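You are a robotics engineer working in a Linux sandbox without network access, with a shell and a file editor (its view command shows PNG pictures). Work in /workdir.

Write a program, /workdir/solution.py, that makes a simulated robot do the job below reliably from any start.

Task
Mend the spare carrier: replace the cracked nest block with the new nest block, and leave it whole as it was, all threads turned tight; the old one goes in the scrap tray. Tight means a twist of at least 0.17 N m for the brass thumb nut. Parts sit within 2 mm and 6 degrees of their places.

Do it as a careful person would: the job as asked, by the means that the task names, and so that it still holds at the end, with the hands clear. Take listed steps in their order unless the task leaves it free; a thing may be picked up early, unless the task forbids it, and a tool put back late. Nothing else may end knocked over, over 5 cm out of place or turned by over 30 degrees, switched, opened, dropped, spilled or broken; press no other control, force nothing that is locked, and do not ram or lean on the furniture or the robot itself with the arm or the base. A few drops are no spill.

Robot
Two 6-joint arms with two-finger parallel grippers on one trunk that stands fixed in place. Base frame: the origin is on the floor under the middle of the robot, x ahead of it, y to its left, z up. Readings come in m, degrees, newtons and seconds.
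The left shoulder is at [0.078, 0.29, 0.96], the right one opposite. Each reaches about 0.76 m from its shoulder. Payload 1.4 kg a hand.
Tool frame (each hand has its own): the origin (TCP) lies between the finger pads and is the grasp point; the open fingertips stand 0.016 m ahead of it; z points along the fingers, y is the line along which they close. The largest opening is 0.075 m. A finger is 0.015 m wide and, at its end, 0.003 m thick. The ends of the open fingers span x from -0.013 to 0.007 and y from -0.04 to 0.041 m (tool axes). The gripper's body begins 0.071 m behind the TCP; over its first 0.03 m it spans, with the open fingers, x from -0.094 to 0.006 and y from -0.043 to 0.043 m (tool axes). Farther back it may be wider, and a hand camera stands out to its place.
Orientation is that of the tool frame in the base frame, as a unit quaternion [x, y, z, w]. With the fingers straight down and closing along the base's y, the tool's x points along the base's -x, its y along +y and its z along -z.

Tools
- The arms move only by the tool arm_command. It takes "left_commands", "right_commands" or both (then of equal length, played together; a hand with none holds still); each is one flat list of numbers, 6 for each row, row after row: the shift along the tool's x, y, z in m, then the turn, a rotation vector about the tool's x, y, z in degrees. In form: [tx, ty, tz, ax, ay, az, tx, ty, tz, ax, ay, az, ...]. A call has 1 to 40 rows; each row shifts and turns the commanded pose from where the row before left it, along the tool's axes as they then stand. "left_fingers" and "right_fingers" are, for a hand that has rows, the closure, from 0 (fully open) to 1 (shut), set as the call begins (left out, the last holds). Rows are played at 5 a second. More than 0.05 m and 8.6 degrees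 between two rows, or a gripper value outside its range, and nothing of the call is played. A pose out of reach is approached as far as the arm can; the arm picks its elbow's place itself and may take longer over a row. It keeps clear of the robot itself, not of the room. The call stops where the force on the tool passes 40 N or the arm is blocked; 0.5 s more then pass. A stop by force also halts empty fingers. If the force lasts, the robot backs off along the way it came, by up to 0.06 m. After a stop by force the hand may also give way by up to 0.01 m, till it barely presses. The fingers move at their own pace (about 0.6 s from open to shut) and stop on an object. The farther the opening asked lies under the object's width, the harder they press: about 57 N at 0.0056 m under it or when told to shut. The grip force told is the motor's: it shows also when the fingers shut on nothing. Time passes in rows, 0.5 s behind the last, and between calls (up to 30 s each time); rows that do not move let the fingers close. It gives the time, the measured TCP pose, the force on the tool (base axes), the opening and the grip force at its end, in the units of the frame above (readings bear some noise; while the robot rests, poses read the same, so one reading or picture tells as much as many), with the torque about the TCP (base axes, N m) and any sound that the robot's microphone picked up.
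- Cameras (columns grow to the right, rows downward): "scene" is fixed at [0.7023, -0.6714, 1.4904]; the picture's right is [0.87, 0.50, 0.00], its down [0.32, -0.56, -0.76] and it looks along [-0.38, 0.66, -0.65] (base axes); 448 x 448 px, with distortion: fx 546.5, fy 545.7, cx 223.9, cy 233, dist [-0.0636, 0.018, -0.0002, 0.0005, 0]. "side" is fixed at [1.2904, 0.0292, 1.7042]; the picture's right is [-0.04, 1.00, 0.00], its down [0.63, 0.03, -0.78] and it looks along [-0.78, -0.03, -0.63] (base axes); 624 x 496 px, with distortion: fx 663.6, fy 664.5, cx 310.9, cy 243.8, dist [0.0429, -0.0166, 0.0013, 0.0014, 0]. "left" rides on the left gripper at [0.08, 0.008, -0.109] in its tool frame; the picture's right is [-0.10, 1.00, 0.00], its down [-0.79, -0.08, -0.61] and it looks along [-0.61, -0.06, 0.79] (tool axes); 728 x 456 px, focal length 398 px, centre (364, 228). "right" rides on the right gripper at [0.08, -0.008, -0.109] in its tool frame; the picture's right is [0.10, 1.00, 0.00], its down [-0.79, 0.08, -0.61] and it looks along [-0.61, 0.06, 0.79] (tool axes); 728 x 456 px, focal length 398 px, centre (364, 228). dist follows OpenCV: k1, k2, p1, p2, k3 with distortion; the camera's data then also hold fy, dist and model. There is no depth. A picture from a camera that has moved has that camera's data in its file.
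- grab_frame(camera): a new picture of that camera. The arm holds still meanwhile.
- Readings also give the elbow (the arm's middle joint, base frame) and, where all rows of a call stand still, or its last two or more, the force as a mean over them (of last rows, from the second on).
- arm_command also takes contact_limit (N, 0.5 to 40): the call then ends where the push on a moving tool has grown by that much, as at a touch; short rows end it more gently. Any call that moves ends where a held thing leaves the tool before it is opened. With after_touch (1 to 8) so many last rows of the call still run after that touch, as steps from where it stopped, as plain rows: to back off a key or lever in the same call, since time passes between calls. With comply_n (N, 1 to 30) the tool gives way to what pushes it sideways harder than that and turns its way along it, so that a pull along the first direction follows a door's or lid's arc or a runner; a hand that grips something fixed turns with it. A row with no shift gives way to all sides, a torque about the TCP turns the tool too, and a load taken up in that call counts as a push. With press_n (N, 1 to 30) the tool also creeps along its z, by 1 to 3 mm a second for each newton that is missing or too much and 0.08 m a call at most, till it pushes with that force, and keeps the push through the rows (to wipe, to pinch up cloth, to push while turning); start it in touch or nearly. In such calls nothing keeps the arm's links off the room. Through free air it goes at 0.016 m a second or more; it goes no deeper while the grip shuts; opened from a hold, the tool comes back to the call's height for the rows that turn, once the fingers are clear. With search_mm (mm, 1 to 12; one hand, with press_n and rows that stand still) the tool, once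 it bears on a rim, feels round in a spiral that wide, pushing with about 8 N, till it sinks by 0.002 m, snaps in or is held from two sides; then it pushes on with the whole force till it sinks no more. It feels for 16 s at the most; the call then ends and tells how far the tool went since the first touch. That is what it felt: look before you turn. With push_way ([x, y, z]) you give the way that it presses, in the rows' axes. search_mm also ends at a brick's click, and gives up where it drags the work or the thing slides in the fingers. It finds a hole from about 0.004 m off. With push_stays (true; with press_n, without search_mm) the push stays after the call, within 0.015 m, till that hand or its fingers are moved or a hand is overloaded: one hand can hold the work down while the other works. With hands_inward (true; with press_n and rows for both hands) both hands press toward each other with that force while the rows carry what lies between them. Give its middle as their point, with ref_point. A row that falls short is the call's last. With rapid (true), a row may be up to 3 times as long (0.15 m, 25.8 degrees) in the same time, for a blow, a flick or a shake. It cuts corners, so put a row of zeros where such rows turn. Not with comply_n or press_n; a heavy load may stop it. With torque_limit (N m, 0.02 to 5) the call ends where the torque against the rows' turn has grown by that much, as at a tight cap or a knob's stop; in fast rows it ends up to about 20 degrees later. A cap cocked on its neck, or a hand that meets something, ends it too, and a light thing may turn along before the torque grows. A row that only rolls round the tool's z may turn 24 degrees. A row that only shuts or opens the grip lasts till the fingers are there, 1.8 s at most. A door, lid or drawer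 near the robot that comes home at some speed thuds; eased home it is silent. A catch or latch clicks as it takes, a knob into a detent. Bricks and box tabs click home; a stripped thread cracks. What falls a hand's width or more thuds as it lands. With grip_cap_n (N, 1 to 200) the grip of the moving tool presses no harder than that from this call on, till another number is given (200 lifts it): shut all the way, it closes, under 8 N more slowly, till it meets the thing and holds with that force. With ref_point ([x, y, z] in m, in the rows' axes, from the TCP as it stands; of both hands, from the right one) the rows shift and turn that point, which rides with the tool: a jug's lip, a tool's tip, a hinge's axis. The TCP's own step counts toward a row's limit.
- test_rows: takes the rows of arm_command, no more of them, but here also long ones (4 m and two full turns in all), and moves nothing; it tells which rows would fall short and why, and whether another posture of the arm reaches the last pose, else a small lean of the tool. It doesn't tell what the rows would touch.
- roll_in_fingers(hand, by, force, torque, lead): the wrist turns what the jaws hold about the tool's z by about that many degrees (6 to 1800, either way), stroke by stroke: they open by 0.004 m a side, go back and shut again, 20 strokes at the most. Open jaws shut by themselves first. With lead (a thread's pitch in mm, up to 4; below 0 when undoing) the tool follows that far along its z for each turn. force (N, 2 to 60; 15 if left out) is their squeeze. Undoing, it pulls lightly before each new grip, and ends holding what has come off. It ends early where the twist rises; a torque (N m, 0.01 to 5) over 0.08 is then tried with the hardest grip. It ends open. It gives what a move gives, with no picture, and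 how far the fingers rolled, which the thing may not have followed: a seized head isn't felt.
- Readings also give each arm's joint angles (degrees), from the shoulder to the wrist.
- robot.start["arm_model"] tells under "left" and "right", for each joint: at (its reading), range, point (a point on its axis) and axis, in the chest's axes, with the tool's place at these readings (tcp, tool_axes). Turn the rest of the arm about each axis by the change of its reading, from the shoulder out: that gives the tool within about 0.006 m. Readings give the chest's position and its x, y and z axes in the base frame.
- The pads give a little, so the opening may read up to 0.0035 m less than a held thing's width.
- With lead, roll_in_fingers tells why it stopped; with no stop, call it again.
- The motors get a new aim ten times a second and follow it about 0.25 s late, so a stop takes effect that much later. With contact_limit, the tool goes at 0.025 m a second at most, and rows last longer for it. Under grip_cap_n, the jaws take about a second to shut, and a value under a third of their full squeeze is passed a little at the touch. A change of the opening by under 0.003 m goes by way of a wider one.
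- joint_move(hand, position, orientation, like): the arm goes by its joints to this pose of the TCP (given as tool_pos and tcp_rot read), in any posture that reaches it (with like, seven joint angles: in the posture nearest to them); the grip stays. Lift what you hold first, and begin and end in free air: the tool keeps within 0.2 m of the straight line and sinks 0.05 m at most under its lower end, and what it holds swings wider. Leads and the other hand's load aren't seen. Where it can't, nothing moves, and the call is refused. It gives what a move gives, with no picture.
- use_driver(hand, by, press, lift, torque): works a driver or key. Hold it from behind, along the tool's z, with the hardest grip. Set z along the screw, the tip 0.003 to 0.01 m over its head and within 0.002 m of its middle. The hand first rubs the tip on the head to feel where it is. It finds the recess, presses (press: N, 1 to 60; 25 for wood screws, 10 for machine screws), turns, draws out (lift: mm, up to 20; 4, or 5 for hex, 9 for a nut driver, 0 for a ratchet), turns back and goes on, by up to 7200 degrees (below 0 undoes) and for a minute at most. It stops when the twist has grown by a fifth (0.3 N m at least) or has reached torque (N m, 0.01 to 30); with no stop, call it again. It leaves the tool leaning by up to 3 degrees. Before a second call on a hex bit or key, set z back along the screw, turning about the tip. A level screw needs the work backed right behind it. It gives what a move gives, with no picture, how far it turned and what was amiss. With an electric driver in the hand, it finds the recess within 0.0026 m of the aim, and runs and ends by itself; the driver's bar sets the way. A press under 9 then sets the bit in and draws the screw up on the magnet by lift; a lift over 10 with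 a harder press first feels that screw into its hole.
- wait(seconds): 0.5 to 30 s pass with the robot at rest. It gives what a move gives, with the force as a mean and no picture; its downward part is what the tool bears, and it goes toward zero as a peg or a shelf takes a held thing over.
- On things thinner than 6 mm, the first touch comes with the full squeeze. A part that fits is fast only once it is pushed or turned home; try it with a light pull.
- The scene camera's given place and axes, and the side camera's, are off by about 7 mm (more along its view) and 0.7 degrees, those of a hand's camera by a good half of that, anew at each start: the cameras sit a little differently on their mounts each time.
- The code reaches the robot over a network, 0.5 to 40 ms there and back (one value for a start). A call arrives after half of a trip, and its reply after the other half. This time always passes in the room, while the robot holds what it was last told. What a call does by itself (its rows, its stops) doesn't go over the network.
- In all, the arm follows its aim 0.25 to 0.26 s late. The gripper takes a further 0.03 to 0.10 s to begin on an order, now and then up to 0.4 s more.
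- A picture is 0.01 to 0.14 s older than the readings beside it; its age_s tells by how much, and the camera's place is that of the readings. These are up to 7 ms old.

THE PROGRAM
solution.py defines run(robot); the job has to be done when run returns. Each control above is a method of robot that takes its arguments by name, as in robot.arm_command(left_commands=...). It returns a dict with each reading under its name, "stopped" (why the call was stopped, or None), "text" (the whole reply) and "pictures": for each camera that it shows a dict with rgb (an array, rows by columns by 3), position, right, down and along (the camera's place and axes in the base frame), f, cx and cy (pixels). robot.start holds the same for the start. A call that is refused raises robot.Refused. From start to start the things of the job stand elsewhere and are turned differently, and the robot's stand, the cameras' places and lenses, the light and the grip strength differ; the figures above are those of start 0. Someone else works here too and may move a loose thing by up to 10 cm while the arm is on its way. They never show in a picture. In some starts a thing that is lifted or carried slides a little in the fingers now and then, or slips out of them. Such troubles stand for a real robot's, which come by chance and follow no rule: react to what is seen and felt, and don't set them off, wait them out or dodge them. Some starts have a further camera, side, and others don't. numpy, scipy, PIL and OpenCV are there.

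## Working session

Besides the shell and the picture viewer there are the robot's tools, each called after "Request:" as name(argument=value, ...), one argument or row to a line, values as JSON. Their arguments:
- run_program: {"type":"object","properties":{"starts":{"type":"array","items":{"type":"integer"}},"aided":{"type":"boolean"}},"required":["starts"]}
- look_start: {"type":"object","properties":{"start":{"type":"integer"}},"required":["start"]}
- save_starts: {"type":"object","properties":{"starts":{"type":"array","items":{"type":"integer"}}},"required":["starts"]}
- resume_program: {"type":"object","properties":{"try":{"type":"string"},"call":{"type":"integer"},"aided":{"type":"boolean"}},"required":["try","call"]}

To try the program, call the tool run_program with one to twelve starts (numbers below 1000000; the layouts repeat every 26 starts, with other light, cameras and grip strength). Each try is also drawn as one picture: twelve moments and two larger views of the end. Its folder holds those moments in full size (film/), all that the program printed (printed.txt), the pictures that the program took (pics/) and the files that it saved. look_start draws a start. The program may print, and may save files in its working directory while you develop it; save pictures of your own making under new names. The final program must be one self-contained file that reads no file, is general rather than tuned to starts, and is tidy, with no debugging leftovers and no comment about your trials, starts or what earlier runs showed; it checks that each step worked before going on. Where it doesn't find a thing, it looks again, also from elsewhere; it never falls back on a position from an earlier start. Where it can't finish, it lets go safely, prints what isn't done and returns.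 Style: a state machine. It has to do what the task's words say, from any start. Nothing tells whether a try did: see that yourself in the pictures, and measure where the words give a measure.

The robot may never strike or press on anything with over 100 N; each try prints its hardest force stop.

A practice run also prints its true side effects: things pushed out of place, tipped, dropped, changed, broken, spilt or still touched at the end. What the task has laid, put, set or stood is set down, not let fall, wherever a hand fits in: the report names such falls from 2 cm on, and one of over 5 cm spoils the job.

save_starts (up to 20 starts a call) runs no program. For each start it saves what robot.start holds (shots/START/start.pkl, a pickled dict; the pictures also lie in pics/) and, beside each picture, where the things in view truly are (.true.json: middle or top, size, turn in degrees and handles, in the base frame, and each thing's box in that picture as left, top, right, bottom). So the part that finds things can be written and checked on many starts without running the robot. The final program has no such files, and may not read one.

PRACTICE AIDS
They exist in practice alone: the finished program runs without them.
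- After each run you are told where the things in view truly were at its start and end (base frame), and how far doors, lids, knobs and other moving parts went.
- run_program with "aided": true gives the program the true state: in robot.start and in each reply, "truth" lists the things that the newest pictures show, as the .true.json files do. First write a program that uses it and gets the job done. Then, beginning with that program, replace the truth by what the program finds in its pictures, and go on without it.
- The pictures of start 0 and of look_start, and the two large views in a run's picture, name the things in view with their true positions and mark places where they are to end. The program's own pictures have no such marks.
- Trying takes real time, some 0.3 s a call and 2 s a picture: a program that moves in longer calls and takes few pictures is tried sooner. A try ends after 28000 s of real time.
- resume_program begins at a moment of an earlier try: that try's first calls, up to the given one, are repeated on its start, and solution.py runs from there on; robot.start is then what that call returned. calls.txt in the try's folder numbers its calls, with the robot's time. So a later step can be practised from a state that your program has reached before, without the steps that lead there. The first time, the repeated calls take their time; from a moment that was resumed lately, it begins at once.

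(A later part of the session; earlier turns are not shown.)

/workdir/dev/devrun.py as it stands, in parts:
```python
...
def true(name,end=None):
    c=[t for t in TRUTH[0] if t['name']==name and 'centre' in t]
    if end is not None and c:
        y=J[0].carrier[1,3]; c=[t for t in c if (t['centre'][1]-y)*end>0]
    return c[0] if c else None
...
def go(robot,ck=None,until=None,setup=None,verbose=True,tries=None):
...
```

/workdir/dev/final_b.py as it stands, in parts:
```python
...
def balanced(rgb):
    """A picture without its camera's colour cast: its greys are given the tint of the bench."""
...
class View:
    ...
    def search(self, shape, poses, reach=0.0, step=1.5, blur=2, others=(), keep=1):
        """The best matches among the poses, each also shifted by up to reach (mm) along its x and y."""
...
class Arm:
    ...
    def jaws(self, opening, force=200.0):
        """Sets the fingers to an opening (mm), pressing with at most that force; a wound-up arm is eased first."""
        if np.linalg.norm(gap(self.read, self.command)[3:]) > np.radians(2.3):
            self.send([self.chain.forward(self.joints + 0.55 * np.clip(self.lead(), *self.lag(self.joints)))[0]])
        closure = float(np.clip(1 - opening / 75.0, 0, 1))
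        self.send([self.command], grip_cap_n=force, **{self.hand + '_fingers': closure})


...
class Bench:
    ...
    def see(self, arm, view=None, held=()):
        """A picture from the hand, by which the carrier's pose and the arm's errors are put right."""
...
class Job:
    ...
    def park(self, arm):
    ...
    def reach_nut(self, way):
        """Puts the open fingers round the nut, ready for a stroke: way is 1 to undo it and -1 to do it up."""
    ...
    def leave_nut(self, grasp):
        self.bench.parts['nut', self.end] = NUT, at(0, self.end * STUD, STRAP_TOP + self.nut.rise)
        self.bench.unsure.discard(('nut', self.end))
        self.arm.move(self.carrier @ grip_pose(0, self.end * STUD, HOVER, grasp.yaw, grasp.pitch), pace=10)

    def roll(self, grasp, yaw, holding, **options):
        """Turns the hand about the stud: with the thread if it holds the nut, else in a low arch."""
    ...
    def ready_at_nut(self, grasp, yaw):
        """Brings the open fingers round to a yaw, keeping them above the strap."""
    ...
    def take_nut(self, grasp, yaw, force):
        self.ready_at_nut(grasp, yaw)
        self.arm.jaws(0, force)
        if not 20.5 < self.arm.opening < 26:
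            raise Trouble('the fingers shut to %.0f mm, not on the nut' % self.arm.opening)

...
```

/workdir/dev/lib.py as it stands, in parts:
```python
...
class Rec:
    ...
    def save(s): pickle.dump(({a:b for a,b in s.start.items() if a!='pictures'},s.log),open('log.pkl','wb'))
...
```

Request:
run_program(
  starts=[220,221,222,223,224,225,226,227,228,229,230,231],
)

```text
start 220: the program ran to its end; ended at 730 s after 526 calls; force stops 0; side effects: none; picture: runs/036_start220/film.png
truly, at the start (base frame, m): new nest block middle [0.39, 0.258, 0.819], turned -68.0 degrees; strap clamp middle [0.418, 0.062, 0.838], turned -90.0 degrees; strap clamp middle [0.418, -0.042, 0.838], turned -90.0 degrees; brass thumb nut middle [0.418, 0.062, 0.851], turned -90.0 degrees; brass thumb nut middle [0.418, -0.042, 0.851], turned -90.0 degrees; cracked nest block middle [0.418, 0.01, 0.836], turned -90.0 degrees; scrap tray top [0.418, -0.2, 0.804], turned -90.0 degrees; spare part tray middle [0.393, 0.239, 0.804], turned -104.0 degrees; spare carrier middle [0.418, 0.01, 0.828], turned -90.0 degrees; scrap tray middle [0.418, -0.2, 0.816], turned -90.0 degrees; emergency stop button middle [0.61, 0.228, 0.881], slid to 0.0 (shut 0.0, open 0.007); timer dial middle [0.594, -0.08, 0.859], turned to -60.0 degrees (shut -60.0, open 60.0); green pass box middle [0.63, 0.125, 0.817], turned -88.0 degrees
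truly, at the end (base frame, m): new nest block middle [0.413, 0.009, 0.836], turned -91.0 degrees; strap clamp middle [0.413, 0.062, 0.838], turned -89.0 degrees; strap clamp middle [0.412, -0.044, 0.838], turned -89.0 degrees; brass thumb nut middle [0.413, 0.061, 0.851], turned -117.0 degrees; brass thumb nut middle [0.412, -0.043, 0.851], turned -118.0 degrees; cracked nest block middle [0.42, -0.203, 0.818], turned -91.0 degrees; scrap tray top [0.418, -0.2, 0.804], turned -90.0 degrees; spare part tray middle [0.393, 0.239, 0.804], turned -104.0 degrees; scrap tray middle [0.418, -0.2, 0.816], turned -90.0 degrees
truly, parts that move: emergency stop button slides from 0 (shut) to 7 (open) mm: 0 at the start, 0 to 0 on the way, 0 at the end; timer dial turns from -60 (shut) to 60 (open) degrees: -60 at the start, -60 to -60 on the way, -60 at the end; start button slides from 0 (shut) to 3 (open) mm: -0 at the start, -0 to -0 on the way, -0 at the end; feed button slides from 0 (shut) to 3 (open) mm: -0 at the start, -0 to -0 on the way, -0 at the end; nest switch turns from 0 (shut) to 90 (open) degrees: 0 at the start, 0 to 0 on the way, 0 at the end; curing box lid turns from 0 (shut) to 105 (open) degrees: -0 at the start, -0 to -0 on the way, -0 at the end; main switch turns from 0 (shut) to 90 (open) degrees: 90 at the start, 90 to 90 on the way, 90 at the end; test button slides from 0 (shut) to 3 (open) mm: -0 at the start, -0 to -0 on the way, -0 at the end
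The carrier is mended.

start 221: the program ran to its end; ended at 741 s after 525 calls; force stops 0; side effects: none; picture: runs/036_start221/film.png
truly, at the start (base frame, m): new nest block middle [0.433, 0.077, 0.819], turned -92.0 degrees; strap clamp middle [0.468, -0.038, 0.838], turned -90.0 degrees; strap clamp middle [0.468, -0.142, 0.838], turned -90.0 degrees; brass thumb nut middle [0.468, -0.038, 0.851], turned -90.0 degrees; brass thumb nut middle [0.468, -0.142, 0.851], turned -90.0 degrees; cracked nest block middle [0.468, -0.09, 0.836], turned -90.0 degrees; scrap tray top [0.468, -0.3, 0.804], turned -90.0 degrees; spare carrier middle [0.468, -0.09, 0.828], turned -90.0 degrees; spare part tray middle [0.468, 0.09, 0.804], turned -103.0 degrees; scrap tray middle [0.468, -0.3, 0.816], turned -90.0 degrees; timer dial middle [0.644, -0.18, 0.859], turned to -60.0 degrees (shut -60.0, open 60.0); start button middle [0.642, -0.275, 0.853], slid to -0.0 (shut 0.0, open 0.003); emergency stop button middle [0.66, 0.128, 0.881], slid to 0.0 (shut 0.0, open 0.007)
truly, at the end (base frame, m): new nest block middle [0.464, -0.091, 0.836], turned -90.0 degrees; strap clamp middle [0.464, -0.038, 0.838], turned -91.0 degrees; strap clamp middle [0.463, -0.144, 0.838], turned -91.0 degrees; brass thumb nut middle [0.465, -0.039, 0.851], turned -118.0 degrees; brass thumb nut middle [0.463, -0.143, 0.851], turned -116.0 degrees; cracked nest block middle [0.459, -0.301, 0.818], turned -91.0 degrees; scrap tray top [0.468, -0.3, 0.804], turned -90.0 degrees; scrap tray middle [0.468, -0.3, 0.816], turned -90.0 degrees
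truly, parts that move: timer dial turns from -60 (shut) to 60 (open) degrees: -60 at the start, -60 to -60 on the way, -60 at the end; start button slides from 0 (shut) to 3 (open) mm: -0 at the start, -0 to -0 on the way, -0 at the end; emergency stop button slides from 0 (shut) to 7 (open) mm: 0 at the start, 0 to 0 on the way, 0 at the end; trim dial turns from -90 (shut) to 90 (open) degrees: 0 at the start, 0 to 0 on the way, 0 at the end; store button slides from 0 (shut) to 3 (open) mm: -0 at the start, -0 to -0 on the way, -0 at the end; feed button slides from 0 (shut) to 3 (open) mm: -0 at the start, -0 to -0 on the way, -0 at the end; curing box lid turns from 0 (shut) to 105 (open) degrees: -0 at the start, -0 to -0 on the way, -0 at the end; nest switch turns from 0 (shut) to 90 (open) degrees: 0 at the start, 0 to 0 on the way, 0 at the end
The carrier is mended.

start 222: the program ran to its end; ended at 702 s after 496 calls; force stops 0; side effects: none; picture: runs/036_start222/film.png
truly, at the start (base frame, m): new nest block middle [0.452, 0.301, 0.819], turned -75.0 degrees; strap clamp middle [0.418, 0.162, 0.838], turned -90.0 degrees; strap clamp middle [0.418, 0.058, 0.838], turned -90.0 degrees; brass thumb nut middle [0.418, 0.162, 0.851], turned -90.0 degrees; brass thumb nut middle [0.418, 0.058, 0.851], turned -90.0 degrees; cracked nest block middle [0.418, 0.11, 0.836], turned -90.0 degrees; scrap tray top [0.418, -0.1, 0.804], turned -90.0 degrees; scrap tray middle [0.418, -0.1, 0.816], turned -90.0 degrees; spare part tray middle [0.448, 0.3, 0.804], turned -75.0 degrees; spare carrier middle [0.418, 0.11, 0.828], turned -90.0 degrees; emergency stop button middle [0.61, 0.328, 0.881], slid to 0.0 (shut 0.0, open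 0.007); feed button middle [0.594, 0.395, 0.855], slid to -0.0 (shut 0.0, open 0.003); start button middle [0.592, -0.075, 0.853], slid to -0.0 (shut 0.0, open 0.003); timer dial middle [0.594, 0.02, 0.859], turned to -60.0 degrees (shut -60.0, open 60.0); return button middle [0.594, 0.448, 0.855], slid to -0.0 (shut 0.0, open 0.003); green pass box middle [0.63, 0.225, 0.817], turned -88.0 degrees
truly, at the end (base frame, m): new nest block middle [0.414, 0.112, 0.836], turned -89.0 degrees; strap clamp middle [0.412, 0.164, 0.838], turned -91.0 degrees; strap clamp middle [0.416, 0.059, 0.838], turned -90.0 degrees; brass thumb nut middle [0.413, 0.163, 0.851], turned -115.0 degrees; brass thumb nut middle [0.415, 0.059, 0.851], turned -117.0 degrees; cracked nest block middle [0.419, -0.1, 0.818], turned -90.0 degrees; scrap tray top [0.418, -0.1, 0.804], turned -90.0 degrees; spare part tray middle [0.448, 0.3, 0.804], turned -75.0 degrees; feed button middle [0.594, 0.395, 0.855], slid to -0.0 (shut 0.0, open 0.003); emergency stop button middle [0.61, 0.328, 0.881], slid to 0.0 (shut 0.0, open 0.007); spare carrier middle [0.414, 0.111, 0.828], turned -89.0 degrees
truly, parts that move: emergency stop button slides from 0 (shut) to 7 (open) mm: 0 at the start, 0 to 0 on the way, 0 at the end; feed button slides from 0 (shut) to 3 (open) mm: -0 at the start, -0 to -0 on the way, -0 at the end; start button slides from 0 (shut) to 3 (open) mm: -0 at the start, -0 to -0 on the way, -0 at the end; timer dial turns from -60 (shut) to 60 (open) degrees: -60 at the start, -60 to -60 on the way, -60 at the end; return button slides from 0 (shut) to 3 (open) mm: -0 at the start, -0 to -0 on the way, -0 at the end; store button slides from 0 (shut) to 3 (open) mm: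 -0 at the start, -0 to -0 on the way, -0 at the end; nest switch turns from 0 (shut) to 90 (open) degrees: 0 at the start, 0 to 0 on the way, 0 at the end; curing box lid turns from 0 (shut) to 105 (open) degrees: -0 at the start, -0 to -0 on the way, -0 at the end
swing_out: the fingers are 29 mm apart, not on the strap
The carrier is mended.

start 223: the program ran to its end; ended at 795 s after 574 calls; force stops 0; side effects: none; picture: runs/036_start223/film.png
truly, at the start (base frame, m): new nest block middle [0.518, 0.165, 0.819], turned -109.0 degrees; strap clamp middle [0.468, 0.012, 0.838], turned -90.0 degrees; strap clamp middle [0.468, -0.092, 0.838], turned -90.0 degrees; brass thumb nut middle [0.468, 0.012, 0.851], turned -90.0 degrees; brass thumb nut middle [0.468, -0.092, 0.851], turned -90.0 degrees; cracked nest block middle [0.468, -0.04, 0.836], turned -90.0 degrees; scrap tray top [0.468, -0.25, 0.804], turned -90.0 degrees; spare carrier middle [0.468, -0.04, 0.828], turned -90.0 degrees; spare part tray middle [0.514, 0.166, 0.804], turned -109.0 degrees; scrap tray middle [0.468, -0.25, 0.816], turned -90.0 degrees; emergency stop button middle [0.66, 0.178, 0.881], slid to 0.0 (shut 0.0, open 0.007)
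truly, at the end (base frame, m): new nest block middle [0.464, -0.04, 0.836], turned -91.0 degrees; strap clamp middle [0.464, 0.013, 0.838], turned -91.0 degrees; strap clamp middle [0.464, -0.093, 0.838], turned -93.0 degrees; brass thumb nut middle [0.464, 0.012, 0.851], turned -113.0 degrees; brass thumb nut middle [0.463, -0.092, 0.851], turned -119.0 degrees; cracked nest block middle [0.464, -0.25, 0.818], turned -90.0 degrees; scrap tray top [0.468, -0.25, 0.804], turned -90.0 degrees; scrap tray middle [0.468, -0.25, 0.816], turned -90.0 degrees; store button middle [0.642, 0.428, 0.843], slid to -0.0 (shut 0.0, open 0.003); trim dial middle [0.65, 0.482, 0.849], turned to 0.0 degrees (shut -90.0, open 90.0); test button middle [0.642, 0.395, 0.843], slid to -0.0 (shut 0.0, open 0.003)
truly, parts that move: emergency stop button slides from 0 (shut) to 7 (open) mm: 0 at the start, 0 to 0 on the way, 0 at the end; store button slides from 0 (shut) to 3 (open) mm: -0 at the start, -0 to -0 on the way, -0 at the end; trim dial turns from -90 (shut) to 90 (open) degrees: 0 at the start, 0 to 0 on the way, 0 at the end; test button slides from 0 (shut) to 3 (open) mm: -0 at the start, -0 to -0 on the way, -0 at the end; timer dial turns from -60 (shut) to 60 (open) degrees: -60 at the start, -60 to -60 on the way, -60 at the end; start button slides from 0 (shut) to 3 (open) mm: -0 at the start, -0 to -0 on the way, -0 at the end; feed button slides from 0 (shut) to 3 (open) mm: -0 at the start, -0 to -0 on the way, -0 at the end; return button slides from 0 (shut) to 3 (open) mm: -0 at the start, -0 to -0 on the way, -0 at the end
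The carrier is mended.

start 224: the program ran to its end; ended at 781 s after 550 calls; force stops 0; side effects: none; picture: runs/036_start224/film.png
truly, at the start (base frame, m): new nest block middle [0.566, 0.299, 0.814], turned 119.0 degrees; strap clamp middle [0.468, 0.112, 0.838], turned -90.0 degrees; strap clamp middle [0.468, 0.008, 0.838], turned -90.0 degrees; brass thumb nut middle [0.468, 0.112, 0.851], turned -90.0 degrees; brass thumb nut middle [0.468, 0.008, 0.851], turned -90.0 degrees; cracked nest block middle [0.468, 0.06, 0.836], turned -90.0 degrees; scrap tray top [0.468, -0.15, 0.804], turned -90.0 degrees; spare carrier middle [0.468, 0.06, 0.828], turned -90.0 degrees; scrap tray middle [0.468, -0.15, 0.816], turned -90.0 degrees; spare part tray middle [0.468, 0.265, 0.804], turned -90.0 degrees; emergency stop button middle [0.66, 0.278, 0.881], slid to 0.0 (shut 0.0, open 0.007); start button middle [0.642, -0.125, 0.853], slid to -0.0 (shut 0.0, open 0.003); timer dial middle [0.644, -0.03, 0.859], turned to -60.0 degrees (shut -60.0, open 60.0); feed button middle [0.644, 0.345, 0.855], slid to -0.0 (shut 0.0, open 0.003); green pass box middle [0.68, 0.175, 0.817], turned -88.0 degrees; red reject box middle [0.684, 0.075, 0.817], turned -93.0 degrees
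truly, at the end (base frame, m): new nest block middle [0.463, 0.061, 0.836], turned 90.0 degrees; strap clamp middle [0.463, 0.113, 0.838], turned -88.0 degrees; strap clamp middle [0.463, 0.008, 0.838], turned -87.0 degrees; brass thumb nut middle [0.463, 0.112, 0.851], turned -114.0 degrees; brass thumb nut middle [0.464, 0.009, 0.851], turned -113.0 degrees; cracked nest block middle [0.461, -0.152, 0.818], turned -91.0 degrees; scrap tray top [0.468, -0.15, 0.804], turned -90.0 degrees; spare part tray middle [0.468, 0.265, 0.804], turned -90.0 degrees; test button middle [0.642, 0.495, 0.843], slid to -0.0 (shut 0.0, open 0.003); return button middle [0.644, 0.398, 0.855], slid to -0.0 (shut 0.0, open 0.003); scrap tray middle [0.468, -0.15, 0.816], turned -90.0 degrees; store button middle [0.642, 0.528, 0.843], slid to -0.0 (shut 0.0, open 0.003); feed button middle [0.644, 0.345, 0.855], slid to -0.0 (shut 0.0, open 0.003)
truly, parts that move: emergency stop button slides from 0 (shut) to 7 (open) mm: 0 at the start, 0 to 0 on the way, 0 at the end; start button slides from 0 (shut) to 3 (open) mm: -0 at the start, -0 to -0 on the way, -0 at the end; timer dial turns from -60 (shut) to 60 (open) degrees: -60 at the start, -60 to -60 on the way, -60 at the end; feed button slides from 0 (shut) to 3 (open) mm: -0 at the start, -0 to -0 on the way, -0 at the end; test button slides from 0 (shut) to 3 (open) mm: -0 at the start, -0 to -0 on the way, -0 at the end; return button slides from 0 (shut) to 3 (open) mm: -0 at the start, -0 to -0 on the way, -0 at the end; store button slides from 0 (shut) to 3 (open) mm: -0 at the start, -0 to -0 on the way, -0 at the end; main switch turns from 0 (shut) to 90 (open) degrees: 90 at the start, 90 to 90 on the way, 90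 at the end
The carrier is mended.

start 225: the program ran to its end; ended at 762 s after 552 calls; force stops 0; side effects: none; picture: runs/036_start225/film.png
truly, at the start (base frame, m): new nest block middle [0.456, 0.277, 0.819], turned 24.0 degrees; strap clamp middle [0.418, 0.112, 0.838], turned -90.0 degrees; strap clamp middle [0.418, 0.008, 0.838], turned -90.0 degrees; brass thumb nut middle [0.418, 0.112, 0.851], turned -90.0 degrees; brass thumb nut middle [0.418, 0.008, 0.851], turned -90.0 degrees; cracked nest block middle [0.418, 0.06, 0.836], turned -90.0 degrees; scrap tray top [0.418, -0.15, 0.804], turned -90.0 degrees; spare carrier middle [0.418, 0.06, 0.828], turned -90.0 degrees; scrap tray middle [0.418, -0.15, 0.816], turned -90.0 degrees; spare part tray middle [0.475, 0.276, 0.804], turned -73.0 degrees; emergency stop button middle [0.61, 0.278, 0.881], slid to 0.0 (shut 0.0, open 0.007); timer dial middle [0.594, -0.03, 0.859], turned to -60.0 degrees (shut -60.0, open 60.0); start button middle [0.592, -0.125, 0.853], slid to -0.0 (shut 0.0, open 0.003); feed button middle [0.594, 0.345, 0.855], slid to -0.0 (shut 0.0, open 0.003); green pass box middle [0.63, 0.175, 0.817], turned -88.0 degrees; red reject box middle [0.634, 0.075, 0.817], turned -93.0 degrees
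truly, at the end (base frame, m): new nest block middle [0.41, 0.063, 0.836], turned 92.0 degrees; strap clamp middle [0.407, 0.115, 0.838], turned -87.0 degrees; strap clamp middle [0.412, 0.01, 0.838], turned -88.0 degrees; brass thumb nut middle [0.408, 0.115, 0.851], turned -110.0 degrees; brass thumb nut middle [0.413, 0.011, 0.851], turned -115.0 degrees; cracked nest block middle [0.414, -0.153, 0.818], turned -90.0 degrees; scrap tray top [0.418, -0.15, 0.804], turned -90.0 degrees; spare part tray middle [0.475, 0.276, 0.804], turned -73.0 degrees; test button middle [0.592, 0.495, 0.843], slid to -0.0 (shut 0.0, open 0.003); return button middle [0.594, 0.398, 0.855], slid to -0.0 (shut 0.0, open 0.003); store button middle [0.592, 0.528, 0.843], slid to -0.0 (shut 0.0, open 0.003); feed button middle [0.594, 0.345, 0.855], slid to -0.0 (shut 0.0, open 0.003); trim dial middle [0.6, 0.582, 0.849], turned to 0.0 degrees (shut -90.0, open 90.0); scrap tray middle [0.418, -0.15, 0.816], turned -90.0 degrees; emergency stop button middle [0.61, 0.278, 0.881], slid to 0.0 (shut 0.0, open 0.007); nest switch middle [0.645, 0.4, 0.861], turned to 0.0 degrees (shut 0.0, open 90.0)
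truly, parts that move: emergency stop button slides from 0 (shut) to 7 (open) mm: 0 at the start, 0 to 0 on the way, 0 at the end; timer dial turns from -60 (shut) to 60 (open) degrees: -60 at the start, -60 to -60 on the way, -60 at the end; start button slides from 0 (shut) to 3 (open) mm: -0 at the start, -0 to -0 on the way, -0 at the end; feed button slides from 0 (shut) to 3 (open) mm: -0 at the start, -0 to -0 on the way, -0 at the end; test button slides from 0 (shut) to 3 (open) mm: -0 at the start, -0 to -0 on the way, -0 at the end; return button slides from 0 (shut) to 3 (open) mm: -0 at the start, -0 to -0 on the way, -0 at the end; store button slides from 0 (shut) to 3 (open) mm: -0 at the start, -0 to -0 on the way, -0 at the end; trim dial turns from -90 (shut) to 90 (open) degrees: 0 at the start, 0 to 0 on the way, 0 at the end
swing_in: the carrier is not where it was last seen
The carrier is mended.

start 226: the program ran to its end; ended at 765 s after 560 calls; force stops 0; side effects: none; picture: runs/036_start226/film.png
truly, at the start (base frame, m): new nest block middle [0.464, 0.21, 0.819], turned -10.0 degrees; strap clamp middle [0.418, 0.012, 0.838], turned -90.0 degrees; strap clamp middle [0.418, -0.092, 0.838], turned -90.0 degrees; brass thumb nut middle [0.418, 0.012, 0.851], turned -90.0 degrees; brass thumb nut middle [0.418, -0.092, 0.851], turned -90.0 degrees; cracked nest block middle [0.418, -0.04, 0.836], turned -90.0 degrees; scrap tray top [0.418, -0.25, 0.804], turned -90.0 degrees; scrap tray middle [0.418, -0.25, 0.816], turned -90.0 degrees; spare carrier middle [0.418, -0.04, 0.828], turned -90.0 degrees; spare part tray middle [0.474, 0.177, 0.804], turned -99.0 degrees; timer dial middle [0.594,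 -0.13, 0.859], turned to -60.0 degrees (shut -60.0, open 60.0); start button middle [0.592, -0.225, 0.853], slid to -0.0 (shut 0.0, open 0.003); emergency stop button middle [0.61, 0.178, 0.881], slid to 0.0 (shut 0.0, open 0.007); feed button middle [0.594, 0.245, 0.855], slid to -0.0 (shut 0.0, open 0.003); curing box middle [0.665, -0.175, 0.828], turned -90.0 degrees; return button middle [0.594, 0.298, 0.855], slid to -0.0 (shut 0.0, open 0.003)
truly, at the end (base frame, m): new nest block middle [0.414, -0.041, 0.836], turned -92.0 degrees; strap clamp middle [0.415, 0.011, 0.838], turned -90.0 degrees; strap clamp middle [0.413, -0.094, 0.838], turned -92.0 degrees; brass thumb nut middle [0.415, 0.01, 0.851], turned -114.0 degrees; brass thumb nut middle [0.413, -0.094, 0.851], turned -127.0 degrees; cracked nest block middle [0.412, -0.255, 0.818], turned -91.0 degrees; scrap tray top [0.418, -0.25, 0.804], turned -90.0 degrees; scrap tray middle [0.418, -0.25, 0.816], turned -90.0 degrees; return button middle [0.594, 0.298, 0.855], slid to -0.0 (shut 0.0, open 0.003); spare part tray middle [0.474, 0.177, 0.804], turned -99.0 degrees; feed button middle [0.594, 0.245, 0.855], slid to -0.0 (shut 0.0, open 0.003)
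truly, parts that move: timer dial turns from -60 (shut) to 60 (open) degrees: -60 at the start, -60 to -60 on the way, -60 at the end; start button slides from 0 (shut) to 3 (open) mm: -0 at the start, -0 to -0 on the way, -0 at the end; emergency stop button slides from 0 (shut) to 7 (open) mm: 0 at the start, 0 to 0 on the way, 0 at the end; feed button slides from 0 (shut) to 3 (open) mm: -0 at the start, -0 to -0 on the way, -0 at the end; return button slides from 0 (shut) to 3 (open) mm: -0 at the start, -0 to -0 on the way, -0 at the end; trim dial turns from -90 (shut) to 90 (open) degrees: 0 at the start, 0 to 0 on the way, 0 at the end; curing box lid turns from 0 (shut) to 105 (open) degrees: -0 at the start, -0 to -0 on the way, -0 at the end; nest switch turns from 0 (shut) to 90 (open) degrees: 0 at the start, 0 to 0 on the way, 0 at the end
scrap: the right arm stopped short: stopped in row 14 (right hand): the held thing left the tool; the commanded pose is now the measured one
The carrier is mended.

start 227: the program ran to its end; ended at 733 s after 526 calls; force stops 0; side effects: none; picture: runs/036_start227/film.png
truly, at the start (base frame, m): new nest block middle [0.371, 0.315, 0.819], turned 106.0 degrees; strap clamp middle [0.368, 0.112, 0.838], turned -90.0 degrees; strap clamp middle [0.368, 0.008, 0.838], turned -90.0 degrees; brass thumb nut middle [0.368, 0.112, 0.851], turned -90.0 degrees; brass thumb nut middle [0.368, 0.008, 0.851], turned -90.0 degrees; cracked nest block middle [0.368, 0.06, 0.836], turned -90.0 degrees; scrap tray top [0.368, -0.15, 0.804], turned -90.0 degrees; scrap tray middle [0.368, -0.15, 0.816], turned -90.0 degrees; start button middle [0.542, -0.125, 0.853], slid to -0.0 (shut 0.0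, open 0.003); spare carrier middle [0.368, 0.06, 0.828], turned -90.0 degrees; spare part tray middle [0.38, 0.3, 0.804], turned -64.0 degrees; curing box cord middle [0.671, -0.202, 0.823]; timer dial middle [0.544, -0.03, 0.859], turned to -60.0 degrees (shut -60.0, open 60.0); curing box middle [0.615, -0.075, 0.828], turned -90.0 degrees; curing box plug middle [0.71, -0.215, 0.856], turned -90.0 degrees; emergency stop button middle [0.56, 0.278, 0.881], slid to 0.0 (shut 0.0, open 0.007)
truly, at the end (base frame, m): new nest block middle [0.358, 0.063, 0.836], turned 92.0 degrees; strap clamp middle [0.356, 0.115, 0.838], turned -87.0 degrees; strap clamp middle [0.36, 0.01, 0.838], turned -86.0 degrees; brass thumb nut middle [0.357, 0.114, 0.851], turned -115.0 degrees; brass thumb nut middle [0.361, 0.01, 0.851], turned -114.0 degrees; cracked nest block middle [0.363, -0.153, 0.818], turned -91.0 degrees; scrap tray top [0.368, -0.15, 0.804], turned -90.0 degrees; spare part tray middle [0.38, 0.3, 0.804], turned -64.0 degrees; test button middle [0.542, 0.495, 0.843], slid to -0.0 (shut 0.0, open 0.003); return button middle [0.544, 0.398, 0.855], slid to -0.0 (shut 0.0, open 0.003); store button middle [0.542, 0.528, 0.843], slid to -0.0 (shut 0.0, open 0.003); feed button middle [0.544, 0.345, 0.855], slid to -0.0 (shut 0.0, open 0.003); nest switch middle [0.595, 0.4, 0.861], turned to 0.0 degrees (shut 0.0, open 90.0); emergency stop button middle [0.56, 0.278, 0.881], slid to 0.0 (shut 0.0, open 0.007); scrap tray middle [0.368, -0.15, 0.816], turned -90.0 degrees
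truly, parts that move: start button slides from 0 (shut) to 3 (open) mm: -0 at the start, -0 to -0 on the way, -0 at the end; timer dial turns from -60 (shut) to 60 (open) degrees: -60 at the start, -60 to -60 on the way, -60 at the end; emergency stop button slides from 0 (shut) to 7 (open) mm: 0 at the start, 0 to 0 on the way, 0 at the end; curing box lid turns from 0 (shut) to 105 (open) degrees: -0 at the start, -0 to -0 on the way, -0 at the end; test button slides from 0 (shut) to 3 (open) mm: -0 at the start, -0 to -0 on the way, -0 at the end; return button slides from 0 (shut) to 3 (open) mm: -0 at the start, -0 to -0 on the way, -0 at the end; store button slides from 0 (shut) to 3 (open) mm: -0 at the start, -0 to -0 on the way, -0 at the end; feed button slides from 0 (shut) to 3 (open) mm: -0 at the start, -0 to -0 on the way, -0 at the end
The carrier is mended.

start 228: the program ran to its end; ended at 713 s after 523 calls; force stops 0; side effects: none; picture: runs/036_start228/film.png
truly, at the start (base frame, m): new nest block middle [0.386, 0.196, 0.819], turned -90.0 degrees; strap clamp middle [0.418, 0.012, 0.838], turned -90.0 degrees; strap clamp middle [0.418, -0.092, 0.838], turned -90.0 degrees; brass thumb nut middle [0.418, 0.012, 0.851], turned -90.0 degrees; brass thumb nut middle [0.418, -0.092, 0.851], turned -90.0 degrees; cracked nest block middle [0.418, -0.04, 0.836], turned -90.0 degrees; scrap tray top [0.418, -0.25, 0.804], turned -90.0 degrees; scrap tray middle [0.418, -0.25, 0.816], turned -90.0 degrees; spare part tray middle [0.382, 0.196, 0.804], turned -90.0 degrees; spare carrier middle [0.418, -0.04, 0.828], turned -90.0 degrees; timer dial middle [0.594, -0.13, 0.859], turned to -60.0 degrees (shut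 -60.0, open 60.0); start button middle [0.592, -0.225, 0.853], slid to -0.0 (shut 0.0, open 0.003); emergency stop button middle [0.61, 0.178, 0.881], slid to 0.0 (shut 0.0, open 0.007); feed button middle [0.594, 0.245, 0.855], slid to -0.0 (shut 0.0, open 0.003); return button middle [0.594, 0.298, 0.855], slid to -0.0 (shut 0.0, open 0.003); curing box middle [0.665, -0.175, 0.828], turned -90.0 degrees
truly, at the end (base frame, m): new nest block middle [0.413, -0.04, 0.836], turned -91.0 degrees; strap clamp middle [0.413, 0.012, 0.838], turned -91.0 degrees; strap clamp middle [0.412, -0.093, 0.838], turned -91.0 degrees; brass thumb nut middle [0.413, 0.011, 0.851], turned -116.0 degrees; brass thumb nut middle [0.412, -0.093, 0.851], turned -120.0 degrees; cracked nest block middle [0.413, -0.252, 0.818], turned -92.0 degrees; scrap tray top [0.418, -0.25, 0.804], turned -90.0 degrees; scrap tray middle [0.418, -0.25, 0.816], turned -90.0 degrees; spare part tray middle [0.382, 0.196, 0.804], turned -90.0 degrees; store button middle [0.592, 0.428, 0.843], slid to -0.0 (shut 0.0, open 0.003); trim dial middle [0.6, 0.482, 0.849], turned to 0.0 degrees (shut -90.0, open 90.0); test button middle [0.592, 0.395, 0.843], slid to -0.0 (shut 0.0, open 0.003); return button middle [0.594, 0.298, 0.855], slid to -0.0 (shut 0.0, open 0.003); feed button middle [0.594, 0.245, 0.855], slid to -0.0 (shut 0.0, open 0.003)
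truly, parts that move: timer dial turns from -60 (shut) to 60 (open) degrees: -60 at the start, -60 to -60 on the way, -60 at the end; start button slides from 0 (shut) to 3 (open) mm: -0 at the start, -0 to -0 on the way, -0 at the end; emergency stop button slides from 0 (shut) to 7 (open) mm: 0 at the start, 0 to 0 on the way, 0 at the end; feed button slides from 0 (shut) to 3 (open) mm: -0 at the start, -0 to -0 on the way, -0 at the end; return button slides from 0 (shut) to 3 (open) mm: -0 at the start, -0 to -0 on the way, -0 at the end; store button slides from 0 (shut) to 3 (open) mm: -0 at the start, -0 to -0 on the way, -0 at the end; test button slides from 0 (shut) to 3 (open) mm: -0 at the start, -0 to -0 on the way, -0 at the end; trim dial turns from -90 (shut) to 90 (open) degrees: 0 at the start, 0 to 0 on the way, 0 at the end
swing_in: the fingers are 0 mm apart, not on the strap
The carrier is mended.

start 229: the program ran to its end; ended at 744 s after 526 calls; force stops 0; side effects: none; picture: runs/036_start229/film.png
truly, at the start (base frame, m): new nest block middle [0.516, 0.358, 0.819], turned -76.0 degrees; strap clamp middle [0.468, 0.162, 0.838], turned -90.0 degrees; strap clamp middle [0.468, 0.058, 0.838], turned -90.0 degrees; brass thumb nut middle [0.468, 0.162, 0.851], turned -90.0 degrees; brass thumb nut middle [0.468, 0.058, 0.851], turned -90.0 degrees; cracked nest block middle [0.468, 0.11, 0.836], turned -90.0 degrees; scrap tray top [0.468, -0.1, 0.804], turned -90.0 degrees; scrap tray middle [0.468, -0.1, 0.816], turned -90.0 degrees; spare carrier middle [0.468, 0.11, 0.828], turned -90.0 degrees; spare part tray middle [0.512, 0.357, 0.804], turned -76.0 degrees; start button middle [0.642,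 -0.075, 0.853], slid to -0.0 (shut 0.0, open 0.003); emergency stop button middle [0.66, 0.328, 0.881], slid to 0.0 (shut 0.0, open 0.007); feed button middle [0.644, 0.395, 0.855], slid to -0.0 (shut 0.0, open 0.003); timer dial middle [0.644, 0.02, 0.859], turned to -60.0 degrees (shut -60.0, open 60.0); curing box cord middle [0.771, -0.152, 0.823]; curing box middle [0.715, -0.025, 0.828], turned -90.0 degrees
truly, at the end (base frame, m): new nest block middle [0.465, 0.111, 0.836], turned -90.0 degrees; strap clamp middle [0.465, 0.163, 0.838], turned -88.0 degrees; strap clamp middle [0.466, 0.059, 0.838], turned -89.0 degrees; brass thumb nut middle [0.464, 0.163, 0.851], turned -114.0 degrees; brass thumb nut middle [0.466, 0.059, 0.851], turned -112.0 degrees; cracked nest block middle [0.469, -0.083, 0.818], turned -135.0 degrees; scrap tray top [0.468, -0.1, 0.804], turned -90.0 degrees; spare part tray middle [0.512, 0.357, 0.804], turned -76.0 degrees; return button middle [0.644, 0.448, 0.855], slid to -0.0 (shut 0.0, open 0.003); feed button middle [0.644, 0.395, 0.855], slid to -0.0 (shut 0.0, open 0.003); test button middle [0.642, 0.545, 0.843], slid to -0.0 (shut 0.0, open 0.003); store button middle [0.642, 0.578, 0.843], slid to -0.0 (shut 0.0, open 0.003)
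truly, parts that move: start button slides from 0 (shut) to 3 (open) mm: -0 at the start, -0 to -0 on the way, -0 at the end; emergency stop button slides from 0 (shut) to 7 (open) mm: 0 at the start, 0 to 0 on the way, 0 at the end; feed button slides from 0 (shut) to 3 (open) mm: -0 at the start, -0 to -0 on the way, -0 at the end; timer dial turns from -60 (shut) to 60 (open) degrees: -60 at the start, -60 to -60 on the way, -60 at the end; return button slides from 0 (shut) to 3 (open) mm: -0 at the start, -0 to -0 on the way, -0 at the end; test button slides from 0 (shut) to 3 (open) mm: -0 at the start, -0 to -0 on the way, -0 at the end; store button slides from 0 (shut) to 3 (open) mm: -0 at the start, -0 to -0 on the way, -0 at the end; curing box lid turns from 0 (shut) to 105 (open) degrees: -0 at the start, -0 to -0 on the way, -0 at the end
The carrier is mended.

start 230: the program ran to its end; ended at 785 s after 564 calls; force stops 0; side effects: none; picture: runs/036_start230/film.png
truly, at the start (base frame, m): new nest block middle [0.572, 0.374, 0.814], turned -72.0 degrees; strap clamp middle [0.468, 0.162, 0.838], turned -90.0 degrees; strap clamp middle [0.468, 0.058, 0.838], turned -90.0 degrees; brass thumb nut middle [0.468, 0.162, 0.851], turned -90.0 degrees; brass thumb nut middle [0.468, 0.058, 0.851], turned -90.0 degrees; cracked nest block middle [0.468, 0.11, 0.836], turned -90.0 degrees; scrap tray top [0.468, -0.1, 0.804], turned -90.0 degrees; scrap tray middle [0.468, -0.1, 0.816], turned -90.0 degrees; spare carrier middle [0.468, 0.11, 0.828], turned -90.0 degrees; spare part tray middle [0.468, 0.315, 0.804], turned -90.0 degrees; start button middle [0.642, -0.075, 0.853], slid to -0.0 (shut 0.0, open 0.003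); timer dial middle [0.644, 0.02, 0.859], turned to -60.0 degrees (shut -60.0, open 60.0); curing box cord middle [0.771, -0.152, 0.823]; curing box middle [0.715, -0.025, 0.828], turned -90.0 degrees; curing box plug middle [0.81, -0.165, 0.856], turned -90.0 degrees; emergency stop button middle [0.66, 0.328, 0.881], slid to 0.0 (shut 0.0, open 0.007)
truly, at the end (base frame, m): new nest block middle [0.465, 0.111, 0.836], turned -90.0 degrees; strap clamp middle [0.464, 0.164, 0.838], turned -89.0 degrees; strap clamp middle [0.465, 0.058, 0.838], turned -87.0 degrees; brass thumb nut middle [0.464, 0.163, 0.851], turned -112.0 degrees; brass thumb nut middle [0.466, 0.059, 0.851], turned -117.0 degrees; cracked nest block middle [0.463, -0.082, 0.818], turned -135.0 degrees; scrap tray top [0.468, -0.1, 0.804], turned -90.0 degrees; spare part tray middle [0.468, 0.315, 0.804], turned -90.0 degrees; return button middle [0.644, 0.448, 0.855], slid to -0.0 (shut 0.0, open 0.003); feed button middle [0.644, 0.395, 0.855], slid to -0.0 (shut 0.0, open 0.003); test button middle [0.642, 0.545, 0.843], slid to -0.0 (shut 0.0, open 0.003)
truly, parts that move: start button slides from 0 (shut) to 3 (open) mm: -0 at the start, -0 to -0 on the way, -0 at the end; timer dial turns from -60 (shut) to 60 (open) degrees: -60 at the start, -60 to -60 on the way, -60 at the end; emergency stop button slides from 0 (shut) to 7 (open) mm: 0 at the start, 0 to 0 on the way, 0 at the end; return button slides from 0 (shut) to 3 (open) mm: -0 at the start, -0 to -0 on the way, -0 at the end; feed button slides from 0 (shut) to 3 (open) mm: -0 at the start, -0 to -0 on the way, -0 at the end; test button slides from 0 (shut) to 3 (open) mm: -0 at the start, -0 to -0 on the way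, -0 at the end; store button slides from 0 (shut) to 3 (open) mm: -0 at the start, -0 to -0 on the way, -0 at the end; curing box lid turns from 0 (shut) to 105 (open) degrees: -0 at the start, -0 to -0 on the way, -0 at the end
The carrier is mended.

start 231: the program ran to its end; ended at 747 s after 546 calls; force stops 0; side effects: none; picture: runs/036_start231/film.png
truly, at the start (base frame, m): new nest block middle [0.524, 0.158, 0.819], turned -75.0 degrees; strap clamp middle [0.468, 0.012, 0.838], turned -90.0 degrees; strap clamp middle [0.468, -0.092, 0.838], turned -90.0 degrees; brass thumb nut middle [0.468, 0.012, 0.851], turned -90.0 degrees; brass thumb nut middle [0.468, -0.092, 0.851], turned -90.0 degrees; cracked nest block middle [0.468, -0.04, 0.836], turned -90.0 degrees; scrap tray top [0.468, -0.25, 0.804], turned -90.0 degrees; scrap tray middle [0.468, -0.25, 0.816], turned -90.0 degrees; spare carrier middle [0.468, -0.04, 0.828], turned -90.0 degrees; spare part tray middle [0.521, 0.157, 0.804], turned -75.0 degrees; timer dial middle [0.644, -0.13, 0.859], turned to -60.0 degrees (shut -60.0, open 60.0); start button middle [0.642, -0.225, 0.853], slid to -0.0 (shut 0.0, open 0.003); emergency stop button middle [0.66, 0.178, 0.881], slid to 0.0 (shut 0.0, open 0.007)
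truly, at the end (base frame, m): new nest block middle [0.467, -0.04, 0.836], turned -90.0 degrees; strap clamp middle [0.467, 0.012, 0.838], turned -91.0 degrees; strap clamp middle [0.468, -0.093, 0.838], turned -92.0 degrees; brass thumb nut middle [0.467, 0.012, 0.851], turned -114.0 degrees; brass thumb nut middle [0.467, -0.092, 0.851], turned -117.0 degrees; cracked nest block middle [0.467, -0.249, 0.818], turned -90.0 degrees; scrap tray top [0.468, -0.25, 0.804], turned -90.0 degrees; scrap tray middle [0.468, -0.25, 0.816], turned -90.0 degrees
truly, parts that move: timer dial turns from -60 (shut) to 60 (open) degrees: -60 at the start, -60 to -60 on the way, -60 at the end; start button slides from 0 (shut) to 3 (open) mm: -0 at the start, -0 to -0 on the way, -0 at the end; emergency stop button slides from 0 (shut) to 7 (open) mm: 0 at the start, 0 to 0 on the way, 0 at the end; trim dial turns from -90 (shut) to 90 (open) degrees: 0 at the start, 0 to 0 on the way, 0 at the end; feed button slides from 0 (shut) to 3 (open) mm: -0 at the start, -0 to -0 on the way, -0 at the end; return button slides from 0 (shut) to 3 (open) mm: -0 at the start, -0 to -0 on the way, -0 at the end; main switch turns from 0 (shut) to 90 (open) degrees: 90 at the start, 90 to 90 on the way, 90 at the end; curing box lid turns from 0 (shut) to 105 (open) degrees: -0 at the start, -0 to -0 on the way, -0 at the end
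The carrier is mended.
```

```bash
cd /workdir && python3 - <<'EOF'
import sys,glob,json,numpy as np,cv2
sys.path.append('dev')
from job import *
from PIL import Image
def load(f):
    d=json.load(open(f[:-4]+'.json')); d['rgb']=np.array(Image.open(f).convert('RGB')); return d
out=[]
for s in (223,224,228,227):
    best=[]
    for f in sorted(glob.glob(f'runs/036_start{s}/pics/*_left.png')+glob.glob(f'runs/036_start{s}/pics/*_right.png')):
        im=np.array(Image.open(f).convert('RGB')); hsv=cv2.cvtColor(balanced(im),cv2.COLOR_RGB2HSV)
        m=((hsv[...,0]>36)&(hsv[...,0]<66)&(hsv[...,1]>0.35)).astype(np.uint8)
        m=cv2.morphologyEx(m,cv2.MORPH_CLOSE,np.ones((7,7)))
        n,l,st,c=cv2.connectedComponentsWithStats(m)
        if n>1:
            k=1+st[1:,4].argmax(); best.append((st[k,4],f,st[k]))
    best.sort(key=lambda t:t[1])
    big=[b for b in best if b[0]>12000]
    print(s,[(b[1].split('/')[-1],int(b[0])) for b in big][:12])
    b=big[0]; x,y,w,h=b[2][:4]; im=np.array(Image.open(b[1]).convert('RGB'))
    cx,cy=x+w//2,y+h//2; x0=int(np.clip(cx-160,0,728-320)); y0=int(np.clip(cy-110,0,456-220))
    out.append(cv2.resize(im[y0:y0+220,x0:x0+320],None,fx=2,fy=2,interpolation=cv2.INTER_CUBIC))
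Image.fromarray(np.vstack([np.hstack(out[:2]),np.hstack(out[2:])])).save('dev/m.png')
EOF
```

```text
223 [('285_left.png', 19284), ('293_left.png', 22478), ('298_left.png', 24440), ('302_left.png', 25246), ('307_left.png', 25190), ('314_left.png', 25654), ('319_left.png', 29602), ('324_left.png', 25737), ('329_left.png', 25577), ('338_left.png', 25521), ('340_left.png', 27752), ('346_left.png', 16769)]
224 [('279_left.png', 17292), ('282_left.png', 19548), ('287_left.png', 20703), ('291_left.png', 21333), ('295_left.png', 25420), ('304_left.png', 21546), ('312_left.png', 21548), ('317_left.png', 21339), ('319_left.png', 22793), ('326_left.png', 18220), ('329_left.png', 18770), ('332_left.png', 17056)]
228 [('260_left.png', 16077), ('263_left.png', 19269), ('268_left.png', 19807), ('270_left.png', 20592), ('277_left.png', 24514), ('283_left.png', 20681), ('286_left.png', 22201), ('292_left.png', 18345), ('295_left.png', 19679), ('300_left.png', 13940), ('305_left.png', 17004), ('310_left.png', 18114)]
227 [('253_left.png', 17868), ('257_left.png', 20317), ('263_left.png', 21526), ('265_left.png', 22915), ('273_left.png', 22764), ('282_left.png', 22402), ('290_left.png', 22536), ('295_left.png', 22678), ('297_left.png', 24292), ('304_left.png', 19659), ('307_left.png', 17048), ('311_left.png', 17229)]
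```

View /workdir/dev/m.png

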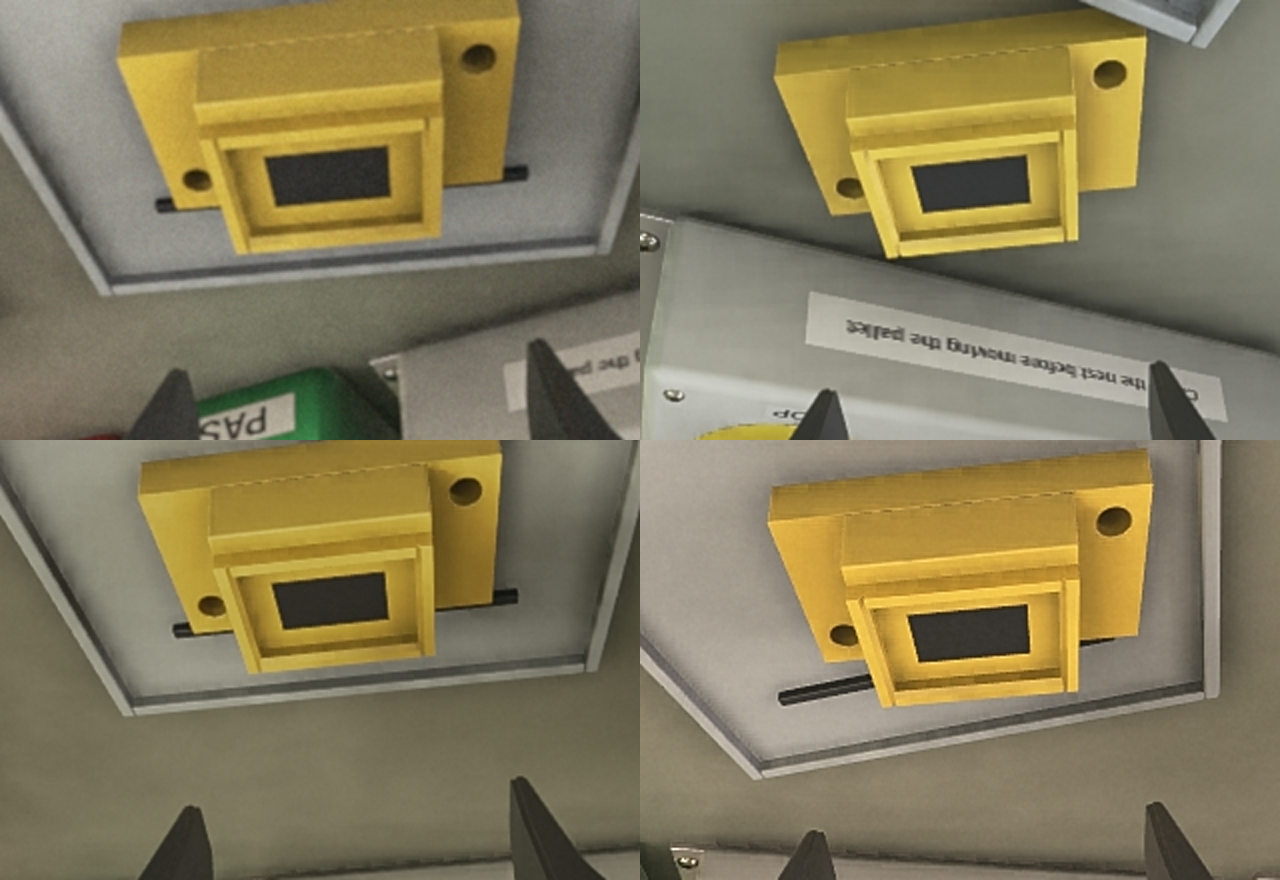

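```bash
cd /workdir && grep -il "strip\|cracks\|crack " runs/*/printed.txt runs/*/log.txt 2>/dev/null | head; grep -h "Mz" runs/0*/printed.txt runs/0*/log.txt 2>/dev/null | grep -o "Mz -\?[0-9.]*" | awk '{print $2}' | sort -g | tail -5 | tr '\n' ' '; echo; python3 - <<'EOF'
import glob,re,numpy as np
# last twist (reading less idle) at the stop of every snug
fin=[]
for f in sorted(glob.glob('/workdir/runs/03[0-4]*/log.txt')):
    idle={}; seq=[]
    for l in open(f):
        m=re.search(r'roll (-?\d+) hold (\w+) Mz (\S+)',l)
        if m:
            if m[2]=='False': idle[m[1]]=float(m[3])
            else: seq.append(float(m[3])-idle.get(m[1],0))
        elif l.startswith('==') and seq:
            fin.append((round(max(seq[-2:]),2),f.split('/')[-2],np.round(seq[-7:],2).tolist())); idle={}; seq=[]
fin.sort()
print(len(fin),[x[0] for x in fin])
for x in fin[:3]+fin[-4:]: print(x)
EOF
ls runs | cut -c1-3 | uniq -c | tr '\n' ' '; cat notes* 2>/dev/null | head
```

```text
0.460 0.460 0.460 0.470 0.490 
35 [0.23, 0.27, 0.28, 0.28, 0.29, 0.3, 0.3, 0.3, 0.31, 0.31, 0.31, 0.31, 0.32, 0.32, 0.32, 0.32, 0.33, 0.33, 0.33, 0.33, 0.33, 0.33, 0.34, 0.34, 0.35, 0.35, 0.35, 0.35, 0.35, 0.35, 0.36, 0.36, 0.37, 0.38, 0.41]
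(0.23, '030_start121', [0.06, 0.07, 0.11, 0.28, 0.26, 0.12, 0.23])
(0.27, '030_start122', [0.18, 0.13, 0.24, 0.34, 0.17, 0.15, 0.27])
(0.28, '030_start118', [0.06, 0.09, 0.06, 0.14, 0.23, 0.28, 0.27])
(0.36, '034_start236', [0.01, 0.04, 0.09, 0.09, 0.14, 0.29, 0.36])
(0.37, '034_start210', [0.05, 0.03, 0.07, 0.15, 0.17, 0.31, 0.37])
(0.38, '030_start104', [0.04, 0.02, 0.06, 0.18, 0.07, 0.21, 0.38])
(0.41, '030_start123', [0.01, 0.06, 0.05, 0.17, 0.22, 0.29, 0.41])
      1 003       1 004       1 005       1 006       1 007       1 008       1 009       1 010       1 011       1 012       1 013       1 014       1 015       3 016       1 017       1 018       4 019       3 020       1 021       6 022       1 023       1 024       2 025       2 026       6 027      12 028       1 029      12 030      12 031      12 032      12 033       4 034      12 035      12 036 
```

```bash
cd /workdir && grep "^== " runs/034_start240/log.txt | tail -4; ls runs/034_start240/*.pkl | tr '\n' ' '; cat dev/dbg.py | head -30
```

```text
== swing_in end -1 yellow call 382 clock 534 real 841
== tighten end -1 yellow call 408 clock 563 real 881
== inspect end -1 yellow call 519 clock 722 real 1097
== end call 530 clock 743 real 1116
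runs/034_start240/ck0.pkl runs/034_start240/ck168.pkl runs/034_start240/ck203.pkl runs/034_start240/ck216.pkl runs/034_start240/ck225.pkl runs/034_start240/ck238.pkl runs/034_start240/ck263.pkl runs/034_start240/ck284.pkl runs/034_start240/ck382.pkl runs/034_start240/ck408.pkl runs/034_start240/ck519.pkl runs/034_start240/ck6.pkl runs/034_start240/ck72.pkl runs/034_start240/ck96.pkl runs/034_start240/sends.pkl import sys,pickle
sys.path.append('/workdir/dev')
import numpy as np, cv2
np.set_printoptions(suppress=True,linewidth=200,precision=2)
def draw(view,things,s=1.5,name=None):
    from core import apply,inv
    im=cv2.resize(view.rgb[...,::-1],None,fx=s,fy=s,interpolation=cv2.INTER_CUBIC)
    cols=[(0,255,0),(255,0,255),(0,0,255),(255,255,0),(255,128,0),(0,255,255),(255,255,255)]
    for i,(sh,P) in enumerate(things):
        ok=view.unhidden(sh,P,[t for j,t in enumerate(things) if j!=i]); px=view.project(apply(inv(view.pose)@P,sh.points)); ok&=view.free[view.cells(px)]>0
        for p in px[ok]: cv2.circle(im,tuple(np.round(((p+.5)*s-.5)*16).astype(int).tolist()),12,cols[i%7],-1,cv2.LINE_AA,4)
    if name: cv2.imwrite(name,im)
    return im
def mm(v): return (np.r_[v[:3]*1e3,np.degrees(v[3:])]).round(1)
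import time,os
class Count:
    """counts the calls, logs them"""
    def __init__(s,robot,n=0): s.r=robot; s.n=n; s.start=robot.start; s.Refused=robot.Refused; s.t0=time.time()
    def __getattr__(s,name):
        f=getattr(s.r,name)
        def g(**k):
            s.n+=1; return f(**k)
        return g
    def __reduce__(s): return (int,(s.n,))
def checkpoint(w,tag):
    v=getattr(w,'v',None); w.v=None
    pickle.dump(w,open(tag+'.pkl','wb')); w.v=v; print('CHECKPOINT',tag,'call',w.robot.n,'real',round(time.time()-w.robot.t0))
def restore(robot,path):
    w=pickle.load(open(path,'rb')); w.robot=Count(robot,w.robot)
    for a in w.arms.values(): a.robot=w.robot
```

```bash
cd /workdir && cat > solution.py <<'EOF'
import sys; sys.path.append('/workdir/dev')
from devrun import *
def run(robot):
    j=go(robot,ck='/workdir/runs/034_start240/ck519.pkl',until=lambda j: True,verbose=False)
    j.end=1
    g=j.reach_nut(-1); arm=j.arm; mid=(g.start+g.stop)/2; yaws=np.linspace(mid+45,mid-45,9)
    j.ready_at_nut(g,yaws[0]); fr=[]
    for y in yaws[1:]: j.roll(g,y,False,rest=3); fr.append(arm.moment[2])
    for force in (30,44):
        j.take_nut(g,yaws[0],force); tw=[]
        for y,f in zip(yaws[1:],fr):
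            j.roll(g,y,True,rest=3); tw.append(round(arm.moment[2]-f,2))
            if 'crack' in arm.reply['text'].lower().replace('cracked nest',''): print('HEARD',arm.reply['text'][-200:])
        arm.jaws(39); j.bench.see(arm); t=true('brass thumb nut',1); print(force,[float(x) for x in tw],t and t['yaw'])
    j.leave_nut(g); j.park(arm)
EOF
```

```text
(no output)
```

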